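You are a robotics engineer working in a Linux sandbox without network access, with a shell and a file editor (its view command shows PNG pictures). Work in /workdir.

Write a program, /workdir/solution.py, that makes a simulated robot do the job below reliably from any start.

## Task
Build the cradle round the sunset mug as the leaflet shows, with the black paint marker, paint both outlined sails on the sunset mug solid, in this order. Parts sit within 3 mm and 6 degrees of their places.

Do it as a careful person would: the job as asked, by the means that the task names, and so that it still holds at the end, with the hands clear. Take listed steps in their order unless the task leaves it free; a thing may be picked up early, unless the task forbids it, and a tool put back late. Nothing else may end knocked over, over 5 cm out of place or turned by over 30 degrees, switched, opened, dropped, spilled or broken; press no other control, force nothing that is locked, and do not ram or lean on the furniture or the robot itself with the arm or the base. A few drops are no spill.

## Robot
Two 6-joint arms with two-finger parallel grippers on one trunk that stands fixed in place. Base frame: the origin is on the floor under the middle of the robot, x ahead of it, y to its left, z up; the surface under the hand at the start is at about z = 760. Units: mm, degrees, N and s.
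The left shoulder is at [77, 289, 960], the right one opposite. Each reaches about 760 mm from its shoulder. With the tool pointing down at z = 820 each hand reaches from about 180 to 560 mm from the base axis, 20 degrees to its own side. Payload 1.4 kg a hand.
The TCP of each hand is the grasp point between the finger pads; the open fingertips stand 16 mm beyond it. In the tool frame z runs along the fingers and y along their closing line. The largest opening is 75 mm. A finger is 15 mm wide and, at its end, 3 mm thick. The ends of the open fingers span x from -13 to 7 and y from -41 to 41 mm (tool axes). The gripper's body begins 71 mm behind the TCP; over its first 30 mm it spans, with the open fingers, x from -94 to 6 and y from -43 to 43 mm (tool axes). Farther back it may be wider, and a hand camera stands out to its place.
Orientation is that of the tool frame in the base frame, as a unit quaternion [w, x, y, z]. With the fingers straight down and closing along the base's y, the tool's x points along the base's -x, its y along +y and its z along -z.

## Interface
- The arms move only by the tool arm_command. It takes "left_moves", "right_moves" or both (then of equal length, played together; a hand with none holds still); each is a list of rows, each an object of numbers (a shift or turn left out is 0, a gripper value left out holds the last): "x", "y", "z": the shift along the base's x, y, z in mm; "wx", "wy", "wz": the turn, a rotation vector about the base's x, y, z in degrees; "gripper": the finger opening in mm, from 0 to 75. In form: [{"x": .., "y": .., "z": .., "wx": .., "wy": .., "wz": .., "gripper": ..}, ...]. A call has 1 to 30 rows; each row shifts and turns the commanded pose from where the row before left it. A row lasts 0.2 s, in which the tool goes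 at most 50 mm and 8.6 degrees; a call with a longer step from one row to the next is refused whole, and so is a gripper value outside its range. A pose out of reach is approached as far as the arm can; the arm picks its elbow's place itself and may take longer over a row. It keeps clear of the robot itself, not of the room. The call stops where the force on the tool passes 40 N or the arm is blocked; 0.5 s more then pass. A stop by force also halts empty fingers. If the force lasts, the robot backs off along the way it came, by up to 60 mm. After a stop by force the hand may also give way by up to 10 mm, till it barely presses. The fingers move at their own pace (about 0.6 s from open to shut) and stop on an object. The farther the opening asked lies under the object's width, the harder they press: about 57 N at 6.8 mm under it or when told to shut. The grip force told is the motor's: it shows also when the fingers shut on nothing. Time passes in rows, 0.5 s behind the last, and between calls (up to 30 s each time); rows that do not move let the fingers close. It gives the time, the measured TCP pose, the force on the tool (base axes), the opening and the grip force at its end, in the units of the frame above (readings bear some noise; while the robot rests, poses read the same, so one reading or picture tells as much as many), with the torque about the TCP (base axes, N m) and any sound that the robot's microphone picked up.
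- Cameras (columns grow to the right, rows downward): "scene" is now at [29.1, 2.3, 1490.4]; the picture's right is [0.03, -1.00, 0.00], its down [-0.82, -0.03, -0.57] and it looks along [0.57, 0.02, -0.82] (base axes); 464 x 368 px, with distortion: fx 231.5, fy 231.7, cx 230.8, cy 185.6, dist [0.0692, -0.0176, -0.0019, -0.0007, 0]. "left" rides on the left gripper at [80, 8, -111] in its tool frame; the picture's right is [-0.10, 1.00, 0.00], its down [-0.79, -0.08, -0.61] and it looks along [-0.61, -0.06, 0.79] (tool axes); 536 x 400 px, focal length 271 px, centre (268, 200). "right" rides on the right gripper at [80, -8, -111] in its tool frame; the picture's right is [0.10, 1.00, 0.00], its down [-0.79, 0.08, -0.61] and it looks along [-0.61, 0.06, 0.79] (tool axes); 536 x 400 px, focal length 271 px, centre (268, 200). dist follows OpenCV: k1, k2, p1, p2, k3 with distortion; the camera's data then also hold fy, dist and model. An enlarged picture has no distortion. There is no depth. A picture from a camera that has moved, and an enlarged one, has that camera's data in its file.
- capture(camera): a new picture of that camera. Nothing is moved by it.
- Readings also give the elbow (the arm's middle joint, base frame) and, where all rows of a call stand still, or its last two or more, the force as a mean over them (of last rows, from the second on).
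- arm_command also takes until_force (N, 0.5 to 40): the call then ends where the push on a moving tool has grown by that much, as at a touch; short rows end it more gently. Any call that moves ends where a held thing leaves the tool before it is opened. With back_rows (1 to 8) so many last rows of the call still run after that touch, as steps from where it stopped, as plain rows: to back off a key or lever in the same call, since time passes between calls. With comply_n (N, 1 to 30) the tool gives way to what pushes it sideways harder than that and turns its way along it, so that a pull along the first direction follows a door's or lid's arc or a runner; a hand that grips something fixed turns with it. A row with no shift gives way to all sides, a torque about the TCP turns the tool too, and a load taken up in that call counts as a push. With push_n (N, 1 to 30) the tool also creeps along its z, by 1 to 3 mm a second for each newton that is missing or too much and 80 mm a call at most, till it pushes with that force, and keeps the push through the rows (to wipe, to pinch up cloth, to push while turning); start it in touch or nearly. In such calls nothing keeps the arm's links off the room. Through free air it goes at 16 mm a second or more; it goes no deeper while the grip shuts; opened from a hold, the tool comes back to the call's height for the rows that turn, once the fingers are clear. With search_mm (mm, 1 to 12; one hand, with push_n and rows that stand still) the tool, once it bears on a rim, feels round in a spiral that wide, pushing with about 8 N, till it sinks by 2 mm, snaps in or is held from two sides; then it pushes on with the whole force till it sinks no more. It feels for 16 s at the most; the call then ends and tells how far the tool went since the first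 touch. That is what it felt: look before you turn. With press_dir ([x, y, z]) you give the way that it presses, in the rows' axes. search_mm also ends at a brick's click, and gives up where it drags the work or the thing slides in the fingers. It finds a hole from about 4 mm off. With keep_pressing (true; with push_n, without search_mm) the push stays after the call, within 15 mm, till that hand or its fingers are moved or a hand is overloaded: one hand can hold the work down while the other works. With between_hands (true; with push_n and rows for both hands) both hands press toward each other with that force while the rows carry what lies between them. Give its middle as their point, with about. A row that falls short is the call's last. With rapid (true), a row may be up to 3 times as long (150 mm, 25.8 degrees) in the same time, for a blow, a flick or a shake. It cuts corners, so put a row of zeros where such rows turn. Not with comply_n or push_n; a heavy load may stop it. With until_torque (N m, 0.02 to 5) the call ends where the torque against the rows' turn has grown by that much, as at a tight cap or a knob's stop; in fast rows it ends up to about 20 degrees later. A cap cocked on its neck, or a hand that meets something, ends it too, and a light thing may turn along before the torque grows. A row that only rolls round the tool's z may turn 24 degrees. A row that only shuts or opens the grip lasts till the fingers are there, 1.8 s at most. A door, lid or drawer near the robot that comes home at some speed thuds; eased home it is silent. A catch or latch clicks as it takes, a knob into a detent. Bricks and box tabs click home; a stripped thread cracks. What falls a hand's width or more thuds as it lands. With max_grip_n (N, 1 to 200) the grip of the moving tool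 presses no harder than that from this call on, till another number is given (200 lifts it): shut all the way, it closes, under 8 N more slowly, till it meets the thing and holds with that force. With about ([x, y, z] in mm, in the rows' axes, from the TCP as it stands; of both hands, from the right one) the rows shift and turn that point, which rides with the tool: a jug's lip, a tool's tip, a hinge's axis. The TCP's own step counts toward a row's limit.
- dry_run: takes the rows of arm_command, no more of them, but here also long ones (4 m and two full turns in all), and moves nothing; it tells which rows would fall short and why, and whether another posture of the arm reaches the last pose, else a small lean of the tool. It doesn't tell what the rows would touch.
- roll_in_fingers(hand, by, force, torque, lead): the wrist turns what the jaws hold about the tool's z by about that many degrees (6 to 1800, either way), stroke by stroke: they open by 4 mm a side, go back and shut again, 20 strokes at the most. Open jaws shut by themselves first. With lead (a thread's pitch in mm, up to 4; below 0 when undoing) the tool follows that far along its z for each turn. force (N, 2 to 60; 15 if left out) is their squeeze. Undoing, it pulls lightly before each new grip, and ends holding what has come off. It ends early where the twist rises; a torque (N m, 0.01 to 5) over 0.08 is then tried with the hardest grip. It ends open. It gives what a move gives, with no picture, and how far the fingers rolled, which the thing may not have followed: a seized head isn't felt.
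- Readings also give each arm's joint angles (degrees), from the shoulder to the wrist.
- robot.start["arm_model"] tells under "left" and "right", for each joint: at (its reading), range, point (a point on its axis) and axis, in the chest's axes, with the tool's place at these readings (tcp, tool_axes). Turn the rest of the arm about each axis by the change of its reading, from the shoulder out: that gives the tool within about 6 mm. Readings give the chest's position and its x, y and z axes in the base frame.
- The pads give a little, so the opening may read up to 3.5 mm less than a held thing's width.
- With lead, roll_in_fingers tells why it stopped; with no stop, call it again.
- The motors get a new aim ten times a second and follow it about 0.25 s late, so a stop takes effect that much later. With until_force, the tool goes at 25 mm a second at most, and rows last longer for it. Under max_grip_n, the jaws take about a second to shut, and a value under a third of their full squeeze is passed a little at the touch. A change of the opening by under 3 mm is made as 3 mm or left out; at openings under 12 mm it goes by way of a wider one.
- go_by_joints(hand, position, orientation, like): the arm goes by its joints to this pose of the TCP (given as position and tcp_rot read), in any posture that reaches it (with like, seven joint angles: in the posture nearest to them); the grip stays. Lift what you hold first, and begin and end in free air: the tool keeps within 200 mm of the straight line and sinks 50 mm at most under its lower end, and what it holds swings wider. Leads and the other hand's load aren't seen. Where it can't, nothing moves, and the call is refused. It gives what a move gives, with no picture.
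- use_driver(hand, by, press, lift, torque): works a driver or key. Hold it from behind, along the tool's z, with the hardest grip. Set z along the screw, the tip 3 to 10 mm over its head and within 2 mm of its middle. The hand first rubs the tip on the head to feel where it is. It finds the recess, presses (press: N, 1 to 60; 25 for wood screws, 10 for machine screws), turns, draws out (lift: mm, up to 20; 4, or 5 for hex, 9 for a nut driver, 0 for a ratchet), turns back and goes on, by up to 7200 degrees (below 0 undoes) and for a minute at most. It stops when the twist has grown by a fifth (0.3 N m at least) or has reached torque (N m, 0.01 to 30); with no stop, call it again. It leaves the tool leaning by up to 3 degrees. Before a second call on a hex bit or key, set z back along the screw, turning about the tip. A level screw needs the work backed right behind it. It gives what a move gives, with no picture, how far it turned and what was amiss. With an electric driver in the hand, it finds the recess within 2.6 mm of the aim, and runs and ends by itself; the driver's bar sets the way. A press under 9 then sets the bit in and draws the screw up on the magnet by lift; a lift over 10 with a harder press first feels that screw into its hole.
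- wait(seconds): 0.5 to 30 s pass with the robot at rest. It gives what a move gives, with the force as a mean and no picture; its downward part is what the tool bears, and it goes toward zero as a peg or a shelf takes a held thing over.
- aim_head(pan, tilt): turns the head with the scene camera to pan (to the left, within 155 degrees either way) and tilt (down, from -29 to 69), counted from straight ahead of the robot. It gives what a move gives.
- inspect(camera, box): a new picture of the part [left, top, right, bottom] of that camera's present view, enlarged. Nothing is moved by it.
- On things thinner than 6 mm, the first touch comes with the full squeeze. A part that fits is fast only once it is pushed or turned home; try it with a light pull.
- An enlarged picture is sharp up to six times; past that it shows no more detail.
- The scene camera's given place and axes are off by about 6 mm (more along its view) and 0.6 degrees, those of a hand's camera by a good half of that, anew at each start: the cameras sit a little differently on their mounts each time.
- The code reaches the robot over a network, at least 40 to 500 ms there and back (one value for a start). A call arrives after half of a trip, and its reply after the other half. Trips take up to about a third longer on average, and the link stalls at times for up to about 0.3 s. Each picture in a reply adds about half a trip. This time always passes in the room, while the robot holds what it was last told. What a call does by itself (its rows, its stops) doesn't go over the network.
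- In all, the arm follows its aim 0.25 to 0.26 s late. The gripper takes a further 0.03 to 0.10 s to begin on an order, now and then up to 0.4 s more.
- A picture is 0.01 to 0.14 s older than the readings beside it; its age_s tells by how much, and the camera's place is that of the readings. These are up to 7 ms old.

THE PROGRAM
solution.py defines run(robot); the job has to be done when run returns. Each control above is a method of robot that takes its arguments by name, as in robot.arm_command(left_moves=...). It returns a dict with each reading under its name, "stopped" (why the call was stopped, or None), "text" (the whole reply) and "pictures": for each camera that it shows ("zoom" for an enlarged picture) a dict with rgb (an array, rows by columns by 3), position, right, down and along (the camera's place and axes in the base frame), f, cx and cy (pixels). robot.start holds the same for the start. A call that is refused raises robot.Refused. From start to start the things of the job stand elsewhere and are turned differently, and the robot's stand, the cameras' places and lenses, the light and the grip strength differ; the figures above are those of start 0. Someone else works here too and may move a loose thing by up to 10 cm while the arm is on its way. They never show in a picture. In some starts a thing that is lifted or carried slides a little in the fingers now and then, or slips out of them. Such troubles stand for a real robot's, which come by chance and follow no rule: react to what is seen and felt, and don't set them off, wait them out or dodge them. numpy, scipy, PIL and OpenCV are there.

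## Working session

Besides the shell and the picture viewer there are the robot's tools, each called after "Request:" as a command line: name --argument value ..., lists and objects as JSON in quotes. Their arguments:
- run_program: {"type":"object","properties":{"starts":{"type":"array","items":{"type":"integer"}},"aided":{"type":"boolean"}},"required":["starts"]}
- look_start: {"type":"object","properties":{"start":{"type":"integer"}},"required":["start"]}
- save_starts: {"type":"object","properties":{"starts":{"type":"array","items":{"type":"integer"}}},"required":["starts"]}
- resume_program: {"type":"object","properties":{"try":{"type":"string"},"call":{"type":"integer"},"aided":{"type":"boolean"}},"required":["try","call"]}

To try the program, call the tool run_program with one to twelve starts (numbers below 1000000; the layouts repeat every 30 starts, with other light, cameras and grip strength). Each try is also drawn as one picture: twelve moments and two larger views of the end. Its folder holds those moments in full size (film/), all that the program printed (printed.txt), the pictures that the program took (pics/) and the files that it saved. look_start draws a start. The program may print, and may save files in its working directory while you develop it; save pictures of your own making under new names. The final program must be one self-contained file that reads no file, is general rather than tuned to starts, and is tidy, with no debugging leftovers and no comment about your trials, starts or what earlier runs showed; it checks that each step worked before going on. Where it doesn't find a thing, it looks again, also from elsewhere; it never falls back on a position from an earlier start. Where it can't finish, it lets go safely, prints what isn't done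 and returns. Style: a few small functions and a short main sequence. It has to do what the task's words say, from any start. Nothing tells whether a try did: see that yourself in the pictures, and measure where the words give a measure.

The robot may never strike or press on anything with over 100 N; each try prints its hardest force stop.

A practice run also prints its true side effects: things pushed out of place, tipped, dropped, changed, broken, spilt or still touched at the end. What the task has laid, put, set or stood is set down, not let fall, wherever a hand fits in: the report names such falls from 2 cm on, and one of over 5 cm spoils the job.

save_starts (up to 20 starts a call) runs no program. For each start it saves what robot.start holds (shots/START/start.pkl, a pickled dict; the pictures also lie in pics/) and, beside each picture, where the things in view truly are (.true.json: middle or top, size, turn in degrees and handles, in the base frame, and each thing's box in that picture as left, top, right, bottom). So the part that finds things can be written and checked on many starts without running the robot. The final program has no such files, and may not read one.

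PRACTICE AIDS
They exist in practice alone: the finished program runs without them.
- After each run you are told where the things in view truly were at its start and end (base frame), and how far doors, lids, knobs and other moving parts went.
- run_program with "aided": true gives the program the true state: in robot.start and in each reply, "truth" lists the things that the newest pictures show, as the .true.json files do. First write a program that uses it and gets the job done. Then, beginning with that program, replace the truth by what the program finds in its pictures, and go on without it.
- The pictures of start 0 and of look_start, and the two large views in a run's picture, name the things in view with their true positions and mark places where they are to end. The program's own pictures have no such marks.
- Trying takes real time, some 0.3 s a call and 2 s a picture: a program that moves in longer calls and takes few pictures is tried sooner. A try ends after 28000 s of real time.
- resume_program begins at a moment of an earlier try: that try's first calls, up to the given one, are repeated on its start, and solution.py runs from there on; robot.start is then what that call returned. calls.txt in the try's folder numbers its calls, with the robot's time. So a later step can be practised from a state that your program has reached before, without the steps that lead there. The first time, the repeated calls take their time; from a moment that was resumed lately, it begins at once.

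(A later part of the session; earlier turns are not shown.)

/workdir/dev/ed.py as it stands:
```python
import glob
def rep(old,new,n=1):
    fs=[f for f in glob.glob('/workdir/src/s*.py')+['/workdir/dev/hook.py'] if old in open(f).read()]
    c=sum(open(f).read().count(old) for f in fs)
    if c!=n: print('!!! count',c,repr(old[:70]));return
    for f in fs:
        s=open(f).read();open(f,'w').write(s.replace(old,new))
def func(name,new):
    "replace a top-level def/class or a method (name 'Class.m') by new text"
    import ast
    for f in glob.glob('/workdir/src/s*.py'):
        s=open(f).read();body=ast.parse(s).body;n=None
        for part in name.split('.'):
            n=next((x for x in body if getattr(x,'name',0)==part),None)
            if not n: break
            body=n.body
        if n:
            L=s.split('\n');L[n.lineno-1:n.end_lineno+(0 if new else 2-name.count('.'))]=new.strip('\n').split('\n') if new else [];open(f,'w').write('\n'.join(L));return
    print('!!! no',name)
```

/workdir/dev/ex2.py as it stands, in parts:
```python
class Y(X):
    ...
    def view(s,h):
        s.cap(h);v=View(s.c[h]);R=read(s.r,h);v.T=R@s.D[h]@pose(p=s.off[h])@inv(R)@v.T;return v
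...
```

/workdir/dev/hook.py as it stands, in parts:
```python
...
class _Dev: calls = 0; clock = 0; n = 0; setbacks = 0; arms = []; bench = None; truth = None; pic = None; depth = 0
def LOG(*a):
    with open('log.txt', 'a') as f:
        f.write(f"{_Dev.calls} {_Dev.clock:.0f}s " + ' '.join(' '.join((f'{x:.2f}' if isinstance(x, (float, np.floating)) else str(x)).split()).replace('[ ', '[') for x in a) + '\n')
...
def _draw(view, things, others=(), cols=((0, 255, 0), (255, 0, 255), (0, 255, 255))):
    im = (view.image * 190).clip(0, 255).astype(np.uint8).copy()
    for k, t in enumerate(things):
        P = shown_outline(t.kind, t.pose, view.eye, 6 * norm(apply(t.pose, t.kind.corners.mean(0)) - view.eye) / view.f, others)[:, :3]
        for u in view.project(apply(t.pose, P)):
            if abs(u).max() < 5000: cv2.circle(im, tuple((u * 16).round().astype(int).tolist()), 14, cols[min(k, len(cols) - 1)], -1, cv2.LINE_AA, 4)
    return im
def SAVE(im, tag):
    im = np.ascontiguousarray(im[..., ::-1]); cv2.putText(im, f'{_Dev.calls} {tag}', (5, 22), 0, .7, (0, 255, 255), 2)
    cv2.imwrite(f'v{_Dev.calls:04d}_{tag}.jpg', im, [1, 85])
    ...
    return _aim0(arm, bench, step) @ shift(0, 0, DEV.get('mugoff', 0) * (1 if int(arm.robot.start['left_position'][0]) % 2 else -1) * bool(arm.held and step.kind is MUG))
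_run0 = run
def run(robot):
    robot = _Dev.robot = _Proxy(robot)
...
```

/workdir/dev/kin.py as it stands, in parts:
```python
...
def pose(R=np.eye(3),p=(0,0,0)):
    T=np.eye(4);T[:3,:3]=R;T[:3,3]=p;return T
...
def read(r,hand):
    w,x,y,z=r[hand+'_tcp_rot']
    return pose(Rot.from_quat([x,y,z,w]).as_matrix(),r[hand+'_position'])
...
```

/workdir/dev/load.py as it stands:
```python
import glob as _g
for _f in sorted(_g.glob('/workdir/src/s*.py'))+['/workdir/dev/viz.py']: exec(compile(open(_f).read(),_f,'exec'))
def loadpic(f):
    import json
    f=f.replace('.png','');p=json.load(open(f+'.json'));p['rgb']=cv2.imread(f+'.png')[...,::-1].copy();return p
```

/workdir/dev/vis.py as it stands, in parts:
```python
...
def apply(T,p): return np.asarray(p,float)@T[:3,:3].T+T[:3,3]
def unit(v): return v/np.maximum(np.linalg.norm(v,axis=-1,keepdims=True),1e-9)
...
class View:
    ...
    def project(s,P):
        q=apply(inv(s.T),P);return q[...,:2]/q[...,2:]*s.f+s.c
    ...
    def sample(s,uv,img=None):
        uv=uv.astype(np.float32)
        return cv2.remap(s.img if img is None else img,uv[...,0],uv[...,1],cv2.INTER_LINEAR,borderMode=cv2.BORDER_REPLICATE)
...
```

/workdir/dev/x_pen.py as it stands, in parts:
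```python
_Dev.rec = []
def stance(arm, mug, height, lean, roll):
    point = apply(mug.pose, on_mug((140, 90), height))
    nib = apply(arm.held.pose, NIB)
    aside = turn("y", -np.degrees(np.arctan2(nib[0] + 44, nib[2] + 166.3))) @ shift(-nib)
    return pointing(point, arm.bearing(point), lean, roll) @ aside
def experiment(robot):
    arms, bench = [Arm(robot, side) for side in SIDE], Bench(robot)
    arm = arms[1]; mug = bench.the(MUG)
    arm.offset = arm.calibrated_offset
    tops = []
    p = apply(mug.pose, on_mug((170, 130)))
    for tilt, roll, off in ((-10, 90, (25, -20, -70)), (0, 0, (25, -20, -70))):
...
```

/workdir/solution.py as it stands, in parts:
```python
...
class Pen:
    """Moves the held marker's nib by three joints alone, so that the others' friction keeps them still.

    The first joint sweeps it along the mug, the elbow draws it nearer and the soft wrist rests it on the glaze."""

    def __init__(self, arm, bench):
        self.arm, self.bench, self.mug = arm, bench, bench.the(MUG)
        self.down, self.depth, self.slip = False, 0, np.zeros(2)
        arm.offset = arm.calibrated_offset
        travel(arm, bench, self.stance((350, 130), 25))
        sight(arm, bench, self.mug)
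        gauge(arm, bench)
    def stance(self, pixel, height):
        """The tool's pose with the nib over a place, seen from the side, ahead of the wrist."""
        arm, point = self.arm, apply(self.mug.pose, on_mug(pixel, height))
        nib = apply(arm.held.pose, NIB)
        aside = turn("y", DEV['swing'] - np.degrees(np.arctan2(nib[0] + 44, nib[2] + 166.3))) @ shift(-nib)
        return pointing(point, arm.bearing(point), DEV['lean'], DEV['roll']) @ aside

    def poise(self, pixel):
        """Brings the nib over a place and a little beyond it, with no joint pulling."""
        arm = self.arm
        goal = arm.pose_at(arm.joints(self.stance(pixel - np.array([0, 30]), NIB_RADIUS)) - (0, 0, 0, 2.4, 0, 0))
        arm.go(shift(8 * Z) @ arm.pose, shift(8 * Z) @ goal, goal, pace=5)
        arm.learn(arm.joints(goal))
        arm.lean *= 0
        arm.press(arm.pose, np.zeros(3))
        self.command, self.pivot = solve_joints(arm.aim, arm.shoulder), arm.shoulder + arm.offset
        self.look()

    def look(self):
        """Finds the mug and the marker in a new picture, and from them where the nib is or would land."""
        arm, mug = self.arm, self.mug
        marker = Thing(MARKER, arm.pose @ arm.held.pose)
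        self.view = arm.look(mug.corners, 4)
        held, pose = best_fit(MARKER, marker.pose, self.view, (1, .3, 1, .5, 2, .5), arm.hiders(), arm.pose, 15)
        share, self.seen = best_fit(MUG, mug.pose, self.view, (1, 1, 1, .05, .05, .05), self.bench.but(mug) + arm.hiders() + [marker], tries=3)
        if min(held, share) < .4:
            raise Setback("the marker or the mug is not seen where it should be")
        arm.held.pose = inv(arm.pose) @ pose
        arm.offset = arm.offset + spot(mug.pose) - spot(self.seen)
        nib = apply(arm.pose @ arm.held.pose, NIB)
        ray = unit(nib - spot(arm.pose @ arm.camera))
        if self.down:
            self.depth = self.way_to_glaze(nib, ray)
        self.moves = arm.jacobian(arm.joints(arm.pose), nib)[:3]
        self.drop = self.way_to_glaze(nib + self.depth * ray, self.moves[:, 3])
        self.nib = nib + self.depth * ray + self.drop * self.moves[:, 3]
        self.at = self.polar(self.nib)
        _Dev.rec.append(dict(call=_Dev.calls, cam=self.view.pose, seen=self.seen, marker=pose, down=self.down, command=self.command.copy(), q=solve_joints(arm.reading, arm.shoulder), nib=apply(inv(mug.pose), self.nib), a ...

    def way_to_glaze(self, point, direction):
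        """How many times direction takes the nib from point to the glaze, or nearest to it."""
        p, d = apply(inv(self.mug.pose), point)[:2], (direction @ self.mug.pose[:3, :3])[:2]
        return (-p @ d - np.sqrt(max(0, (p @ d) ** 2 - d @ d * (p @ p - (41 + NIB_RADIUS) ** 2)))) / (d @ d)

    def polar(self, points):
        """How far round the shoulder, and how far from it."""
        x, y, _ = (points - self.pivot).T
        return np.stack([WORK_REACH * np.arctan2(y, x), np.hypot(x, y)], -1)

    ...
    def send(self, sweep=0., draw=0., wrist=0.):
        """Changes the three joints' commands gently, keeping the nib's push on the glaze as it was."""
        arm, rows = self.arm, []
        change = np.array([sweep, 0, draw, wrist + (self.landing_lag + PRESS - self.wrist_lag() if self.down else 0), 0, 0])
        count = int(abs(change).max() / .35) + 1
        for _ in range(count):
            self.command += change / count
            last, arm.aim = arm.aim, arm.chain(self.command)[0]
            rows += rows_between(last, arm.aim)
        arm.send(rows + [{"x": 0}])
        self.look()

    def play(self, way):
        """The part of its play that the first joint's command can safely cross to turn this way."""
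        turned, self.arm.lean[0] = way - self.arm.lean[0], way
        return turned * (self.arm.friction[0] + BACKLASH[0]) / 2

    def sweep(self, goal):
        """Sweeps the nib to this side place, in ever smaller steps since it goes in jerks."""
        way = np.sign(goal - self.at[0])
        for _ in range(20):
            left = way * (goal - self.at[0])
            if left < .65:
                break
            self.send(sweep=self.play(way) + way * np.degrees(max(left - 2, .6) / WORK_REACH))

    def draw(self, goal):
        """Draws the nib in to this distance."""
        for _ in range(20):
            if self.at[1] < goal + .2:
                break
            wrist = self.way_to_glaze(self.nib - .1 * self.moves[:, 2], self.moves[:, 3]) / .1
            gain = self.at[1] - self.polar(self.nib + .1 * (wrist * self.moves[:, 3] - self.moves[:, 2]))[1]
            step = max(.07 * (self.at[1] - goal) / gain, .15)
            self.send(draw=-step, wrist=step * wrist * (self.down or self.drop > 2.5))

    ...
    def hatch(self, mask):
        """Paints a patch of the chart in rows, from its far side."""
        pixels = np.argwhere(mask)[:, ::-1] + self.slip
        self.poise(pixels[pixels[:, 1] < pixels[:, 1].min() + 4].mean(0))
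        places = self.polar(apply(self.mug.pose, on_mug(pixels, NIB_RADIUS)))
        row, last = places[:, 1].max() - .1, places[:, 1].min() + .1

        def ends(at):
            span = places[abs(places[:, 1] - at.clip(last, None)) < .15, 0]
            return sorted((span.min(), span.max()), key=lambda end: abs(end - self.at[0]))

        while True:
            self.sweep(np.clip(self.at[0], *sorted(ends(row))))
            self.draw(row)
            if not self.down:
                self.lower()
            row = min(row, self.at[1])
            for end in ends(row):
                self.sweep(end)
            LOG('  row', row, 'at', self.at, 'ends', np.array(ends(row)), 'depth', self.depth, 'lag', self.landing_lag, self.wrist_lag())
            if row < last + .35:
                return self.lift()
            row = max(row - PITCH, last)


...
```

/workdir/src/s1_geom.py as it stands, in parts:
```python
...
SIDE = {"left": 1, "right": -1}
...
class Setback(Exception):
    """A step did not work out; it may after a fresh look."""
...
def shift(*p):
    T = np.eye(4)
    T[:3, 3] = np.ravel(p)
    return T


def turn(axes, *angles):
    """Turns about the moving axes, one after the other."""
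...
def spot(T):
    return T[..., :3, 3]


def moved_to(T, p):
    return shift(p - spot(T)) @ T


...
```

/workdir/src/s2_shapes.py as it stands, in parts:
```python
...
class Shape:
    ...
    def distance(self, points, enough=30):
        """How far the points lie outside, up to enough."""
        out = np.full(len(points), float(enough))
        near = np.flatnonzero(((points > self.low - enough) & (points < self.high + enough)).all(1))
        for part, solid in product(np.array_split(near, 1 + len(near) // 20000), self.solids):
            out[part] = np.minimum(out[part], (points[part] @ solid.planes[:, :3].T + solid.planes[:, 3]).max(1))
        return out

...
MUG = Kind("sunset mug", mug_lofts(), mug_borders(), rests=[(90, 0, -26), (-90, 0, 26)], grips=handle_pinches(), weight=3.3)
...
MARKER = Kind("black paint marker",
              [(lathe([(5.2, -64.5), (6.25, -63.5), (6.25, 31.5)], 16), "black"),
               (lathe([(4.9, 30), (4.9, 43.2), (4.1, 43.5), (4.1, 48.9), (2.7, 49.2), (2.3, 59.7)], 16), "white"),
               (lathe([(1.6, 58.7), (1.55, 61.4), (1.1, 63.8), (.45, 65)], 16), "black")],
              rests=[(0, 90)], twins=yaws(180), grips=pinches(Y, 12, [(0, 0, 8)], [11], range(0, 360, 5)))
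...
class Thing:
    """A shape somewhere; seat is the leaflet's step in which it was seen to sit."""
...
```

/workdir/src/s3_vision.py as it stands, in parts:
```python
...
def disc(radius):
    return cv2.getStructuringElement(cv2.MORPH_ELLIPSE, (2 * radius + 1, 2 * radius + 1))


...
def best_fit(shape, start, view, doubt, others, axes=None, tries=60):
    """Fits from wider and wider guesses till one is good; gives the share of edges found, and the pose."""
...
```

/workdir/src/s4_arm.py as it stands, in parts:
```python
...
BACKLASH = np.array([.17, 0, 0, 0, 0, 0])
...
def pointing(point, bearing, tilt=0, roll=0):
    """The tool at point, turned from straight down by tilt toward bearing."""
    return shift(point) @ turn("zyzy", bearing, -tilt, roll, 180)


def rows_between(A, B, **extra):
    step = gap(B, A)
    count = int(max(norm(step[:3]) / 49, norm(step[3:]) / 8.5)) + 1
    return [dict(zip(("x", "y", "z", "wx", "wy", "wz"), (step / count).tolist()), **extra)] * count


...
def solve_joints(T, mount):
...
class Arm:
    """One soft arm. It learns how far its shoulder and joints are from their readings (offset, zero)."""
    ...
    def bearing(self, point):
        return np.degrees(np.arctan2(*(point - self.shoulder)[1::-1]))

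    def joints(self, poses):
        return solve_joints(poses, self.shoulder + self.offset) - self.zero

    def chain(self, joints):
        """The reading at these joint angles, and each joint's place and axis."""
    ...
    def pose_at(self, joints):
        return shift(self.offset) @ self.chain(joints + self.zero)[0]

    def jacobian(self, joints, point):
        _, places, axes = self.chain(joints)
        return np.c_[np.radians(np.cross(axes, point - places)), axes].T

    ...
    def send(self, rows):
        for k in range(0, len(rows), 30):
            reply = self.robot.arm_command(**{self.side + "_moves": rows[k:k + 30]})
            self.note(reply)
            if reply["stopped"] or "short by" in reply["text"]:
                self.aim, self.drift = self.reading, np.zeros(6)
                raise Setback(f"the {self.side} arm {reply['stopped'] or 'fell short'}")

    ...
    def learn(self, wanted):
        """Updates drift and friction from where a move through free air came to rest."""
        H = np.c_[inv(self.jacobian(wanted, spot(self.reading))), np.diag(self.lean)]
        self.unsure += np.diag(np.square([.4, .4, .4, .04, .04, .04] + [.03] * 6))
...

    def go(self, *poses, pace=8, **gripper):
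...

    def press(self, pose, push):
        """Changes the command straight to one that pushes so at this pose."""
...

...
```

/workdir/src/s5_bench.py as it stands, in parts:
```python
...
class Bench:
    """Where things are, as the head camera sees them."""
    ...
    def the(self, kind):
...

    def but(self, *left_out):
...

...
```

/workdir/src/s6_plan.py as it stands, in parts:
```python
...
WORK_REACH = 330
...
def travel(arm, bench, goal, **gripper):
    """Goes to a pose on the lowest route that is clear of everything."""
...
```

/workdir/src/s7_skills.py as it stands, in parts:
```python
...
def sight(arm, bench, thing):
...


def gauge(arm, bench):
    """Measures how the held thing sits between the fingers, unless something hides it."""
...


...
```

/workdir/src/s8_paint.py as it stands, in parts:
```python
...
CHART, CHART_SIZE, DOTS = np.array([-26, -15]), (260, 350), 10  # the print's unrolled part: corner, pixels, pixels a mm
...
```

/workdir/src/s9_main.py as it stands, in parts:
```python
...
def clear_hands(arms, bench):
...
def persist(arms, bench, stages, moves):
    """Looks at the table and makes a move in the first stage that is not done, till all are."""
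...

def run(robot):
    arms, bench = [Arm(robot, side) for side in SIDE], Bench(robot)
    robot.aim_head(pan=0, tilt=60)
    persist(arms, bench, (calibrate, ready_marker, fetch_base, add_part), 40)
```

```bash
cd /workdir; cat dev/mk.py
```

```text
#!/usr/bin/env python3
# mk.py [key=value ...] [snap=path] [exp=file] | final
import sys,glob,base64
s=''.join(open(f).read() for f in sorted(glob.glob('/workdir/src/s*.py')))
if 'final' not in sys.argv:
    o=dict(a.split('=') for a in sys.argv[1:]);d={k:eval(v) for k,v in o.items() if k not in('snap','exp')}
    if 'snap' in o: d['state']=base64.b64encode(open(o['snap'],'rb').read()).decode()
    s=s.replace('#D ','')+open('/workdir/dev/hook.py').read()+(open(o['exp']).read() if 'exp' in o else '')+f'\nDEV = {d!r}\n'
else: s=''.join(l for l in s.splitlines(True) if '#D ' not in l)
open('/workdir/solution.py','w').write(s);compile(s,'s','exec')
```

```bash
cd /workdir/dev; ls ../runs/034_start7/; cat > t43.py <<'E'
from load import *
import pickle
rec,lens=pickle.load(open('../runs/034_start7/rec.pkl','rb'))
im=cv2.imread('../runs/034_start7/v1072_chart.jpg'); im=cv2.resize(im,None,fx=2,fy=2,interpolation=cv2.INTER_CUBIC)
last=None
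for r in rec:
    if r['call']>1072: break
    n=r['nib']; p=(np.array([n[2],41*np.arctan2(n[0],n[1])])-CHART)*40
    p=tuple(p.astype(int).tolist())
    if r['down']:
        cv2.circle(im,p,3,(0,255,0),-1)
        if last: cv2.line(im,last,p,(0,255,0),1)
        last=p
    else: last=None
cv2.imwrite('../pics/m.png',im)
E
python3 t43.py
```

```text
calls.txt
film.png
log.txt
printed.txt
rec.pkl
solution.py
v0736_mug.jpg
v0737_marker.jpg
v0740_chart.jpg
v0964_chart.jpg
v1072_chart.jpg
```

View /workdir/pics/m.png

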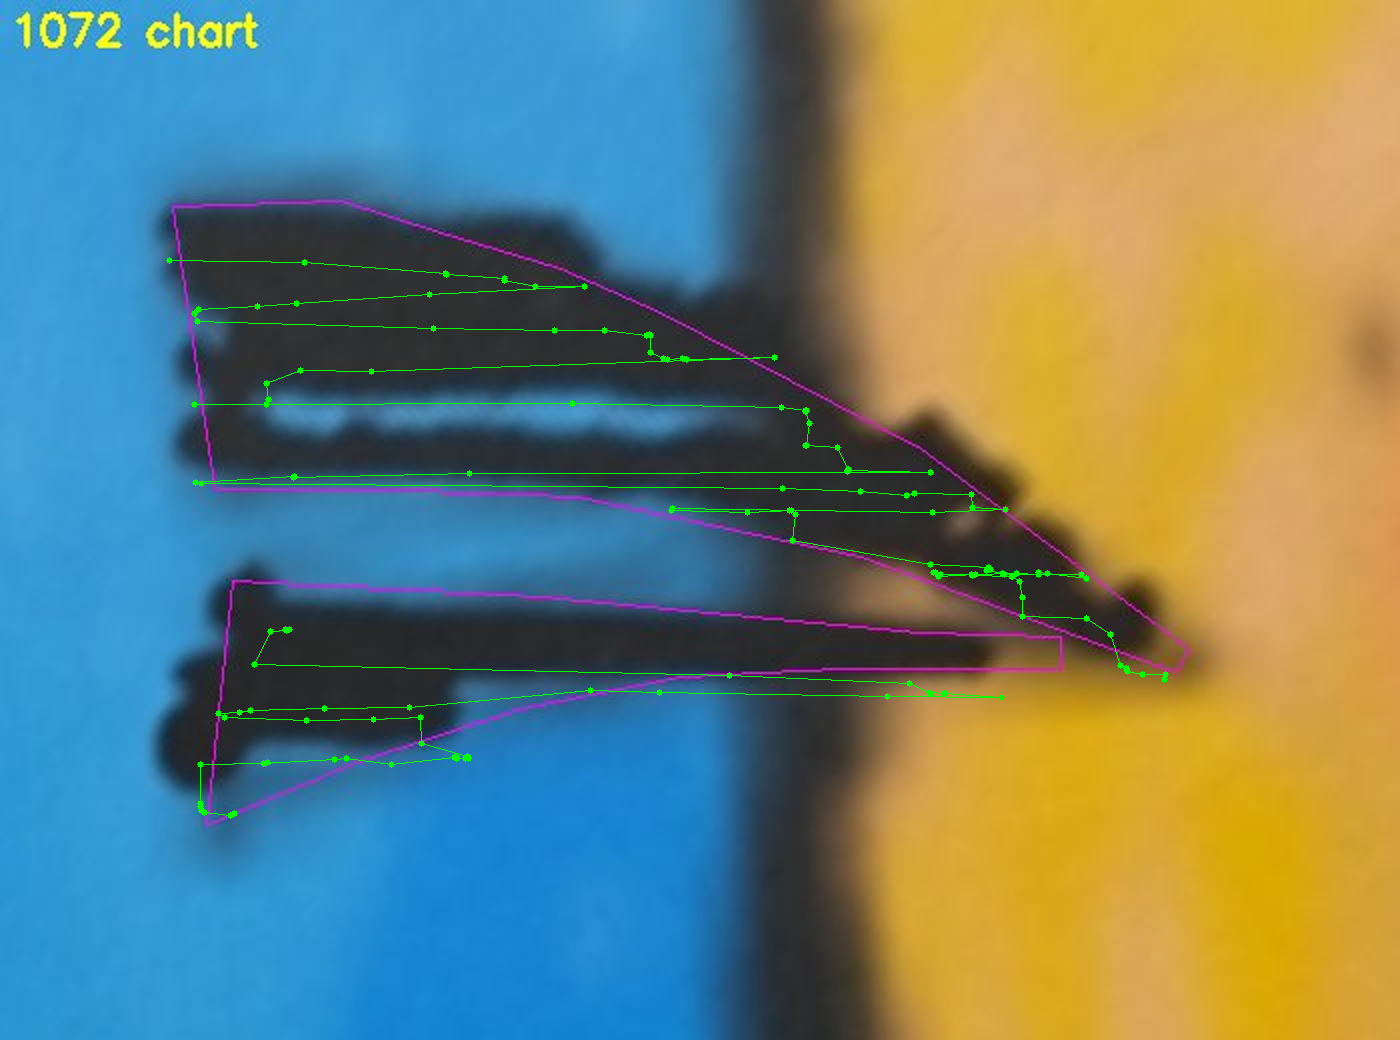

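```bash
cd /workdir; cat > src/s8_paint.py <<'E'
# ---------------------------------------------------------------- painting

# The mug's print, along its axis and round it toward the handle: the sails' outlines and the horizon.
SAILS = [[(-20.6, -2.8), (-21.7, -9.8), (-17.5, -10), (-15, -9.2), (-12, -8.3), (-9.5, -7.2), (-3, -3.8), (3.7, 1.2), (3.4, 1.8),
          (-4.5, -1.1), (-11.6, -2.6), (-17, -2.8)],
         [(-20.2, -.5), (-12.5, -.1), (-3, .8), (.5, .9), (.5, 1.7), (-5, 1.7), (-9, 1.9), (-13, 2.7), (-17, 4), (-20.8, 5.6)]]
HORIZON = [(-6.4, -15), (-6.4, 11)]
CHART, CHART_SIZE, DOTS = np.array([-26, -15]), (260, 350), 10  # the print's unrolled part: corner, pixels, pixels a mm
BESIDE_SAILS = (400, 160)
NIB, NIB_RADIUS, LINE_WIDTH, PITCH = (0, 0, 64.2), .8, 1.3, .7
PRESS = .75  # degrees by which the wrist is asked to go beyond the glaze


def on_mug(pixels, lift=0.):
    u, w = np.moveaxis(np.asarray(pixels) / DOTS + CHART, -1, 0)
    return np.stack([(41 + lift) * np.sin(w / 41), (41 + lift) * np.cos(w / 41), u], -1)


def on_chart(places):
    return np.int32((places - CHART) * DOTS + .5)


def best_shift(pattern, image, reach=25):
    """By how many pixels a pattern must be moved to match an image of its size."""
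    scores = cv2.matchTemplate(np.float32(image), np.float32(pattern[reach:-reach, reach:-reach]), cv2.TM_CCORR)
    return np.array(cv2.minMaxLoc(cv2.GaussianBlur(scores, (0, 0), 2))[3]) - reach


class Pen:
    """Moves the held marker's nib by three joints alone, so that the others' friction keeps them still.

    The first joint sweeps it along the mug, the elbow draws it nearer and the soft wrist rests it on the glaze."""

    def __init__(self, arm, bench, mug):
        self.arm, self.mug, self.cradle = arm, mug, bench.but(bench.the(MUG))
        self.down, self.depth, self.path = False, 0, []
        arm.offset = arm.calibrated_offset
        travel(arm, bench, self.stance(BESIDE_SAILS, 25))
        gauge(arm, bench)

    def stance(self, pixel, height):
        """The tool's pose with the nib over a place, seen from the side, ahead of the wrist."""
        arm, point = self.arm, apply(self.mug.pose, on_mug(pixel, height))
        nib = apply(arm.held.pose, NIB)
        return pointing(point, arm.bearing(point), 46, 103) @ turn("y", -np.degrees(np.arctan2(nib[0] + 44, nib[2] + 166.3))) @ shift(-nib)

    def poise(self, pixel):
        """Brings the nib over a place and a little beyond it, with no joint pulling."""
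        arm = self.arm
        self.look()
        goal = arm.pose_at(arm.joints(self.stance(pixel - np.array([0, 30]), NIB_RADIUS)) - (0, 0, 0, 2.4, 0, 0))
        arm.go(shift(8 * Z) @ arm.pose, shift(8 * Z) @ goal, goal, pace=5)
        arm.learn(arm.joints(goal))
        arm.lean *= 0
        arm.press(arm.pose, np.zeros(3))
        self.command, self.pivot = solve_joints(arm.aim, arm.shoulder), arm.shoulder + arm.offset
        self.look()

    def look(self):
        """Finds the mug and the marker in a new picture, and from them where the nib is or would land."""
        arm, mug = self.arm, self.mug
        self.view = arm.look(mug.corners, 4)
        held, marker = best_fit(MARKER, arm.pose @ arm.held.pose, self.view, (1, .3, 1, .5, 2, .5), arm.hiders(), arm.pose, 6)
        if held < .8:
            held, marker = best_fit(MARKER, arm.pose @ arm.held.pose, self.view, (3, .3, 3, .5, 6, .5), arm.hiders(), arm.pose)
        hiders = self.cradle + arm.hiders() + [Thing(MARKER, marker)]
        share, self.seen = best_fit(MUG, mug.pose, self.view, (1, 1, 1, .05, .05, .05), hiders, tries=3)
        if min(held, share) < .4:
            raise Setback("the marker or the mug is not seen where it should be")
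        arm.held.pose = inv(arm.pose) @ marker
        arm.offset = arm.offset + spot(mug.pose) - spot(self.seen)
        self.locate(apply(arm.pose @ arm.held.pose, NIB))
        #D _Dev.rec.append(dict(call=_Dev.calls, cam=self.view.pose, seen=self.seen, marker=marker, held=arm.held.pose, down=self.down, q=solve_joints(arm.reading, arm.shoulder), nib=apply(inv(mug.pose), self.nib), depth=self.depth, drop=self.drop, shares=(held, share)))

    def locate(self, nib):
        """A picture tells the nib's depth poorly; while it is down, the glaze tells it."""
        arm = self.arm
        ray = unit(nib - spot(arm.pose @ arm.camera))
        if self.down:
            if abs(self.way_to_glaze(nib, ray)) > 4:
                raise Setback("the nib is off the glaze")
            self.depth = self.way_to_glaze(nib, ray)
        self.moves = arm.jacobian(arm.joints(arm.pose), nib)[:3]
        self.drop = self.way_to_glaze(nib + self.depth * ray, self.moves[:, 3])
        self.nib = nib + self.depth * ray + self.drop * self.moves[:, 3]
        if self.down:
            x, y, z = apply(inv(self.mug.pose), self.nib)
            self.path.append((z, 41 * np.arctan2(x, y)))

    def way_to_glaze(self, point, direction):
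        """How many times direction takes the nib from point to the glaze, or nearest to it."""
        p, d = apply(inv(self.mug.pose), point)[:2], (direction @ self.mug.pose[:3, :3])[:2]
        return (-p @ d - np.sqrt(max(0, (p @ d) ** 2 - d @ d * (p @ p - (41 + NIB_RADIUS) ** 2)))) / (d @ d)

    def polar(self, points):
        """How far round the shoulder, and how far from it."""
        x, y, _ = (points - self.pivot).T
        return np.stack([WORK_REACH * np.arctan2(y, x), np.hypot(x, y)], -1)

    @property
    def at(self):
        return self.polar(self.nib)

    def wrist_lag(self):
        return (self.command - solve_joints(self.arm.reading, self.arm.shoulder))[3]

    def move(self, sweep=0., draw=0., wrist=0., look=True):
        """Changes the three joints' commands gently, keeping the nib's push on the glaze as it was."""
        arm, rows = self.arm, []
        change = np.array([sweep, 0, draw, wrist + (self.landing_lag + PRESS - self.wrist_lag() if self.down else 0), 0, 0])
        count = int(abs(change).max() / .35) + 1
        for _ in range(count):
            self.command += change / count
            last, arm.aim = arm.aim, arm.chain(self.command)[0]
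            rows += rows_between(last, arm.aim)
        arm.send(rows + [{"x": 0}])
        if look:
            self.look()

    def play(self, way):
        """The part of its play that the first joint's command can safely cross to turn this way."""
        turned, self.arm.lean[0] = way - self.arm.lean[0], way
        return turned * (self.arm.friction[0] + BACKLASH[0]) / 2

    def sweep(self, goal):
        """Sweeps the nib to this side place, in ever smaller steps since it goes in jerks."""
        way = np.sign(goal - self.at[0])
        for _ in range(20):
            left = way * (goal - self.at[0])
            if left < .65:
                break
            self.move(sweep=self.play(way) + way * np.degrees(max(left - 2, .6) / WORK_REACH))

    def draw(self, goal):
        """Draws the nib in to this distance."""
        for _ in range(20):
            if self.at[1] < goal + .2:
                break
            wrist = self.way_to_glaze(self.nib - .1 * self.moves[:, 2], self.moves[:, 3]) / .1
            gain = self.at[1] - self.polar(self.nib + .1 * (wrist * self.moves[:, 3] - self.moves[:, 2]))[1]
            step = np.clip(.07 * (self.at[1] - goal) / gain, .15, 2)
            self.move(draw=-step, wrist=step * wrist * (self.down or self.drop > 2.5))

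    def lower(self):
        self.move(wrist=self.drop - .3)
        self.landing_lag, self.down = self.wrist_lag(), True
        self.move(wrist=self.drop)
        self.move()

    def lift(self):
        if self.down:
            self.down = False
            self.move(sweep=self.play(0), look=False)
            self.move(wrist=-4, look=False)

    def hatch(self, pixels):
        """Paints a patch of the chart in rows, from its far side."""
        self.poise(pixels[pixels[:, 1] < pixels[:, 1].min() + 4].mean(0))
        places = self.polar(apply(self.mug.pose, on_mug(pixels, NIB_RADIUS)))
        row, nearest = places[:, 1].max(), places[:, 1].min()

        def ends():
            span = places[abs(places[:, 1] - max(row - .3, nearest)) < .2, 0]
            return sorted((span.min(), span.max()), key=lambda end: abs(end - self.at[0]))

        while True:
            self.sweep(np.clip(self.at[0], *sorted(ends())))
            self.draw(row)
            if not self.down:
                if norm(places - self.at, axis=1).min() > 1:
                    raise Setback("the nib would land outside the patch")
                self.lower()
            row = min(row, self.at[1])
            for end in ends():
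                self.sweep(end)
            #D LOG('  row', row, 'at', self.at, 'ends', np.array(ends()), 'depth', self.depth, 'lag', self.landing_lag, self.wrist_lag())
            if min(row, self.at[1]) < nearest + .5:
                return
            row = max(row - PITCH, nearest + .3)


class Sails:
    """Where the sails are on the chart, where the nib has been, and how far beside that its paint lands (slip)."""

    def __init__(self):
        self.mug, self.masks, self.solid = None, None, False
        self.traced, self.slip = np.zeros(CHART_SIZE, np.uint8), np.array([-6, -10])

    def colour(self, pen):
        """How colourful the chart looks with the nib out of the way."""
        pen.poise(BESIDE_SAILS)
        points = apply(pen.seen, on_mug(np.dstack(np.indices(CHART_SIZE)[::-1])))
        colour = np.ptp(sample(cv2.GaussianBlur(pen.view.image, (0, 0), .7), pen.view.project(points)), axis=2)
        return colour / np.median(colour)

    def find(self, pen):
        self.unpainted = self.colour(pen)
        lines = cv2.polylines(0 * self.traced, [on_chart(line) for line in SAILS + [HORIZON]], True, 1, 5)
        by = best_shift(lines, np.arctan(5 * (cv2.GaussianBlur(self.unpainted, (0, 0), 12) - self.unpainted)))
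        self.masks = [cv2.erode(cv2.fillPoly(0 * self.traced, [on_chart(sail + by / DOTS)], 1), disc(2)) for sail in SAILS]
        #D LOG('outline', by); _chart(self, pen)

    def bare_patch(self, pen):
        """The largest patch of the sails without paint. Where the print is dark itself, the nib's path tells."""
        painted, telling = self.colour(pen) < .45 * self.unpainted, self.unpainted > .3
        if (painted & telling).sum() > 3 * DOTS ** 2:
            self.slip = best_shift(self.traced, telling * (painted - .5))
        bare = sum(self.masks) * ~np.where(telling, painted, np.roll(self.traced, self.slip, (1, 0)) > 0)
        _, labels = cv2.connectedComponents(cv2.morphologyEx(bare, cv2.MORPH_CLOSE, np.ones((1, 41))) * sum(self.masks))
        #D LOG('bare', [round(float((bare * m).sum() / m.sum()), 3) for m in self.masks], 'slip', self.slip); _chart(self, pen, bare)
        return labels == 1 + np.bincount(labels[bare > 0], minlength=2)[1:].argmax()

    def fill(self, pen, patch):
        pen.path = []
        with suppress(Setback):
            pen.hatch(np.argwhere(patch)[:, ::-1] - self.slip)
        pen.lift()
        if pen.path:
            cv2.polylines(self.traced, [on_chart(pen.path)], False, 1, round(LINE_WIDTH * DOTS))

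    def paint(self, arms, bench):
        """Takes the marker and fills bare patches till none is left; tells whether the sails were solid."""
        if self.solid or not take_marker(arms, bench, True):
            return self.solid
        pen = Pen(arms[1], bench, bench.the(MUG))
        sight(pen.arm, bench, pen.mug)
        pen.mug = self.mug = Thing(MUG, moved_to((self.mug or pen.mug).pose, spot(pen.mug.pose)))
        if not self.masks:
            self.find(pen)
        for _ in range(24):
            patch = self.bare_patch(pen) if self.traced.any() else cv2.erode(self.masks[0], disc(26))
            self.solid = patch.sum() < .25 * DOTS ** 2
            if self.solid:
                break
            self.fill(pen, patch)
        pen.arm.go(shift(30 * Z) @ pen.arm.pose)


E
cd dev; python3 - <<'E'
from ed import *
func('run','''def run(robot):
    arms, bench = [Arm(robot, side) for side in SIDE], Bench(robot)
    robot.aim_head(pan=0, tilt=60)
    undone = "the cradle is not complete and the sails are not painted"
    try:
        persist(arms, bench, (calibrate, ready_marker, fetch_base, add_part), 45)
        undone = "the sails are not painted solid"
        persist(arms, bench, (add_part, Sails().paint), 15)
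        print("The cradle is built and both sails are painted solid.")
    except (Setback, robot.Refused) as trouble:
        with suppress(Setback, robot.Refused):
            clear_hands(arms, bench)
        print(f"Not done: {undone} ({trouble}).")
''')
s=open('hook.py').read()
s=s.replace("_run0 = run\n","""_Dev.rec = []
def _chart(sails, pen, bare=None):
    v = pen.view; px = np.dstack(np.meshgrid(np.arange(0, 350, .5), np.arange(0, 260, .5)))
    U = (sample(v.image, v.project(apply(pen.seen, on_mug(px)))) * 190).clip(0, 255).astype(np.uint8)
    if bare is None:
        cv2.imwrite('chart0.png', U[..., ::-1]); SAVE(_draw(v, [Thing(MUG, pen.seen), Thing(MARKER, _Dev.rec[-1]['marker'])]), 'pen')
    big = lambda m: cv2.findContours(cv2.resize(np.uint8(m), None, fx=2, fy=2), cv2.RETR_LIST, 1)[0]
    for m in sails.masks: cv2.drawContours(U, big(cv2.dilate(m, disc(2))), -1, (255, 0, 255), 1)
    if bare is not None: cv2.drawContours(U, big(bare), -1, (0, 255, 0), 1)
    SAVE(U, 'chart'); pickle.dump(_Dev.rec, open('rec.pkl', 'wb'))
_run0 = run
""")
open('hook.py','w').write(s)
E
cat > x_paint.py <<'E'
def experiment(robot):
    global take_marker
    arms, bench = [Arm(robot, side) for side in SIDE], Bench(robot)
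    sails = Sails(); t0 = take_marker
    if arms[1].held:
        take_marker = lambda *a: True
        try: sails.paint(arms, bench)
        except Setback: pass
        take_marker = t0
    persist(arms, bench, (add_part, sails.paint), 15)
E
tail -20 ../src/s9_main.py; cat ../src/s5_bench.py
```

```text
def ready_marker(arms, bench):
    """Lays the marker out of the base's way, turned so that it can be taken nib first later."""
    if norm(spot(in_sight(bench, MARKER)[0].pose)[:2] - MARKER_PLACE) < 80:
        return True
    take_marker(arms, bench, False)


def run(robot):
    arms, bench = [Arm(robot, side) for side in SIDE], Bench(robot)
    robot.aim_head(pan=0, tilt=60)
    undone = "the cradle is not complete and the sails are not painted"
    try:
        persist(arms, bench, (calibrate, ready_marker, fetch_base, add_part), 45)
        undone = "the sails are not painted solid"
        persist(arms, bench, (add_part, Sails().paint), 15)
        print("The cradle is built and both sails are painted solid.")
    except (Setback, robot.Refused) as trouble:
        with suppress(Setback, robot.Refused):
            clear_hands(arms, bench)
        print(f"Not done: {undone} ({trouble}).")
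# ---------------------------------------------------------------- the table and what is on it

FLAT = (9, 9, .001, .001, .001, 9)


def table_map(views):
    """Joins enlarged pictures into one that looks straight down, with 1 mm pixels on the table."""
    eye = views[0].eye
    y, x = np.meshgrid(np.arange(600, -600, -1.), np.arange(840, 195, -1.))
    total, weight = np.zeros(x.shape + (3,)) + 1e-3, np.zeros(x.shape + (1,)) + 1e-3
    for view in views:
        uv = view.project(np.dstack([x, y, 0 * x + TABLE]))
        share = np.minimum(uv, np.array(view.image.shape[1::-1]) - 1 - uv).min(2, keepdims=True).clip(0, 30)
        total, weight = total + share * sample(view.image, uv), weight + share
    return View(total / weight, frame(-X, -Z, eye), eye[2] - TABLE, (600 - eye[1], 840 - eye[0]))


def possible_turns(kind):
    """The ways a kind can rest, or lean on something."""
    leans = [turn(axis, a) for axis in "xy" for a in range(20, 180, 20)] if kind in (REST, PAD) else []
    return [yaw @ T for T in kind.rests + leans for yaw in yaws(15 if kind.radius < 50 else 5)]


class Bench:
    """Where things are, as the head camera sees them."""

    def __init__(self, robot):
        self.robot, self.view, self.clutter, self.decoys = robot, None, [], []
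        self.things = [Thing(kind, shift(500, 0, TABLE), lost=True)
                       for kind in (BASE, BOARD, MUG, PEG, PEG, PEG, VEE, VEE, REST, PAD, MARKER)]

    def the(self, kind):
        return next(t for t in self.things if t.kind is kind)

    def but(self, *left_out):
        return [t for t in self.things if not t.lost and t not in left_out]

    def seats(self, kind):
        return [self.the(step.host).pose @ step.place for step in LEAFLET if step.kind is kind]

    def obstacles(self, *left_out):
        return self.but(*left_out) + self.clutter + [Thing(PLATE, np.eye(4))]

    def survey(self):
        """Pictures the whole table anew and finds everything in it."""
        lens = self.robot.capture(camera="scene")["pictures"]["scene"]
        back = inv(picture_view(lens).pose)
        tiles = [apply(back, rect(325, 400, (x, y, TABLE))) for x in (355, 680) for y in (-400, 0, 400)]
        self.take_stock(table_map([picture_view(enlarge(self.robot, "scene", lens, tile, 20)) for tile in tiles]))

    def take_stock(self, view):
        self.view = view
        for thing in sorted(self.things, key=lambda t: not t.lost):
            if thing.lost or not self.recheck(thing):
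                thing.lost, thing.seat = True, None
                self.search(thing)
        if not self.clutter and len(self.but()) == len(self.things):
            self.find_clutter()

    def put(self, thing, pose):
        """Notes a new pose; what sits in the base goes with it."""
        for rider in self.things if thing.kind is BASE else ():
            if rider.seat:
                rider.pose = pose @ inv(thing.pose) @ rider.pose
        thing.pose, thing.lost = pose, False

    def recheck(self, thing):
        """Whether a thing still lies about where it did; less is asked of the cradle, where one part hides another."""
        pose, hits = fit(thing.kind, thing.pose, self.view, 5, FLAT, self.but(thing))
        if hits.mean() > .55 and not thing.seat:
            self.put(thing, pose)
        built = thing.seat or thing.kind is BASE and any(t.seat for t in self.things)
        hidden = len(hits) < .5 * len(shown_outline(thing.kind, pose, self.view.eye, 4.5, []))
        return hidden or hits.mean() > (.3 if built else .55)

    def rested(self, kind, T, ray):
        """The pose on this ray of the head camera at which the shape just touches what is under it."""
        for place in self.seats(kind):
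            there = moved_to(T, self.view.eye + ray * (place[2, 3] - self.view.eye[2]) / ray[2])
            if norm(spot(there) - spot(place)) < 14 and norm(abs(T[2, :3]) - abs(place[2, :3])) < .25:
                return there
        slabs = [t for t in self.but() if t.kind in (BASE, BOARD) and kind.radius < 70]
        for height in range(24):
            level = TABLE + height - apply(T, kind.corners)[:, 2].min() + T[2, 3]
            T = moved_to(T, self.view.eye + ray * (level - self.view.eye[2]) / ray[2])
            inside = [(apply(inv(s.pose) @ T, kind.points), s.kind.solids[0].corners.max(0)) for s in slabs]
            if not any((abs(p) < top - (3, 3, .4)).all(1).any() for p, top in inside):
                break
        return T

    def unlikely(self, thing, place):
        """Counts against places far from where a thing was or belongs, and those where a hand did not find it."""
        homes = [thing.pose] + [self.the(BOARD).pose @ shift(PAD_SOCKET * X)] * (thing.kind is PAD)
        return min(norm(place - spot(T)) for T in homes) / 1500 + sum(.15 for t, p in self.decoys if t is thing and norm(p - place) < 30)

    def likely_places(self, thing, others):
        """The middles of the patches that have about this thing's paints and size."""
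        view, kind = self.view, thing.kind
        mask = sum(view.paint(p) * (1 - .6 * view.cover(others, p, 3)) for p in kind.paints if p != "white")
        mask = cv2.resize(mask, None, fx=.25, fy=.25, interpolation=cv2.INTER_AREA)
        size = np.median(kind.high - kind.low) / 10 + 1
        blobs = cv2.GaussianBlur(mask, (0, 0), size) - .7 * cv2.GaussianBlur(mask, (0, 0), 2 * size)
        v, u = np.nonzero((blobs == cv2.dilate(blobs, disc(int(size) + 1))) & (blobs > .04))
        places = view.on_level(np.c_[u, v] * 4 + 1.5, TABLE + 20)
        return places[np.argsort([self.unlikely(thing, p) for p in places] - blobs[v, u])[:6]]

    def settle(self, thing, T, doubt=FLAT):
        """Fits a thing near this pose; the score is the share of its edges found, less if it cuts into another."""
        kind, others = thing.kind, self.but(thing)
        T, hits = max((fit(kind, T, self.view, slack + kind.radius / 12, doubt, others) for slack in (3, 9)), key=lambda f: f[1].mean())
        cuts = any(kind.distance(apply(inv(T) @ t.pose, t.kind.points)).min() < -4 for t in others if t.kind.radius < 50)
        return T, hits.mean() - .4 * cuts

    def search(self, thing):
        """Looks for a lost thing in all the ways it can rest."""
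        kind, others, best = thing.kind, self.but(thing) + self.clutter, (.4, None)
        turns = np.array(possible_turns(kind) + self.seats(kind))
        for place in self.likely_places(thing, others):
            scores, rays = match_paints(kind, turns, self.view, place, .6 * kind.radius, others)
            scores -= .07 * (abs(turns[:, 2, :3]).max(1) < .99)
            for k in best_distinct(kind, turns, scores - .31, 7):
                score = scores[k] - self.unlikely(thing, place)
                if score + .5 > best[0]:
                    T, edges = self.settle(thing, self.rested(kind, turns[k], rays[k]))
                    best = max(best, (score + .5 * edges, T), key=lambda b: b[0])
        if best[1] is not None:
            self.put(thing, best[1])

    def find_clutter(self):
        """Everything else on the table, as upright prisms."""
        view = self.view
        shade = cv2.GaussianBlur((view.tones[2] * 100 + 200).clip(0, 200).astype(np.uint8), (0, 0), .8)
        mask = (cv2.Canny(shade, 14, 30, L2gradient=True) > 0) | (view.paint("white") < .5)
        mask = cv2.morphologyEx(mask * (1 - view.cover(self.things, grow=10)), cv2.MORPH_CLOSE, disc(11))
        ground = view.on_level(np.dstack(np.meshgrid(*map(range, mask.shape[::-1]))), TABLE)
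        shadows = view.cover(self.things, grow=22)
        for height in (14, 58):
            foot = cv2.morphologyEx(mask & sample(mask, view.project(ground + .8 * height * Z)), cv2.MORPH_OPEN, disc(height // 4 + 1))
            for contour in cv2.findContours(foot, cv2.RETR_EXTERNAL, cv2.CHAIN_APPROX_SIMPLE)[0]:
                rim = cv2.approxPolyDP(cv2.convexHull(contour), 1, True)[:, 0]
                if len(rim) > 2 and not shadows[tuple(rim.mean(0).astype(int)[::-1])]:
                    rim = view.on_level(rim, TABLE)
                    self.clutter.append(Thing(Shape([([rim, rim + height * Z], "any")]), np.eye(4)))
```

```bash
cd /workdir/dev; python3 - <<'E'
from ed import *
rep("""        bare = sum(self.masks) * ~np.where(telling, painted, np.roll(self.traced, self.slip, (1, 0)) > 0)
""","""        painted = np.where(telling, painted, np.roll(self.traced, self.slip, (1, 0)) > 0)
        bare = cv2.morphologyEx(sum(self.masks) * ~painted, cv2.MORPH_OPEN, np.ones((3, 3)))
""")
E
cat > t44.py <<'E'
from load import *
import pickle
rec,lens=pickle.load(open('../runs/034_start7/rec.pkl','rb'))
def col(n):
    im=cv2.imread(f'../runs/034_start7/v{n:04d}_chart.jpg'); im=cv2.medianBlur(im,5)
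    im=cv2.resize(im,None,fx=.5,fy=.5,interpolation=cv2.INTER_AREA).astype(np.float32)/190
    c=np.ptp(im,axis=2); return c/np.median(c)
S=Sails(); S.colour=lambda pen: col(pen)
S.find(740); print(np.argwhere(S.masks[0]).min(0), on_chart(SAILS[0]).min(0), cv2.erode(S.masks[0],disc(26)).sum())
path=[]
for r in rec:
    if r['call']>1072: break
    n=r['nib']
    if r['down']: path.append((n[2],41*np.arctan2(n[0],n[1])))
    elif path: cv2.polylines(S.traced,[on_chart(path)],False,1,13); path=[]
p=S.bare_patch(1072); print(S.slip,p.sum())
im=np.dstack([col(1072)*150,p*255,np.roll(S.traced,S.slip,(1,0))*100]).clip(0,255).astype(np.uint8)
cv2.imwrite('../pics/m.png',cv2.resize(im,None,fx=2,fy=2))
r=rec[30]; print(inv(r['seen'])[:3,:3]@r['marker'][:3,2], r['nib'], r['q'], np.percentile([r['shares'] for r in rec if r['call']<1072],[0,5,50],axis=0))
E
python3 t44.py
```

```text
[51 44] [43 50] 576
[-5 -9] 1130
[-0.67 -0.52 -0.53] [-6.14 41.35 -9.41] [   5.74  -20.93  147.7    18.92   23.71 -106.76] [[0.88 0.69]
 [0.89 0.71]
 [0.91 0.74]]
```

View /workdir/pics/m.png

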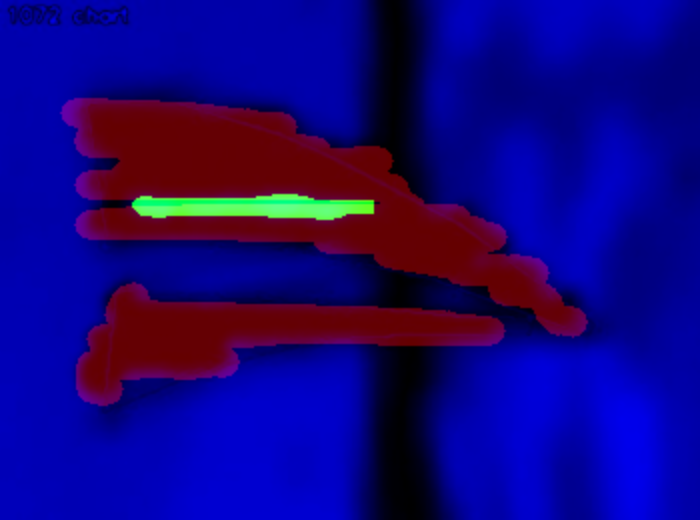

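```bash
cd /workdir/dev; grep -n "MORPH_OPEN, np.ones" ../src/s8_paint.py; python3 mk.py setbacks=10 until=3600 && wc ../solution.py
```

```text
209:        bare = cv2.morphologyEx(sum(self.masks) * ~painted, cv2.MORPH_OPEN, np.ones((3, 3)))
 1799 11736 91775 ../solution.py
```

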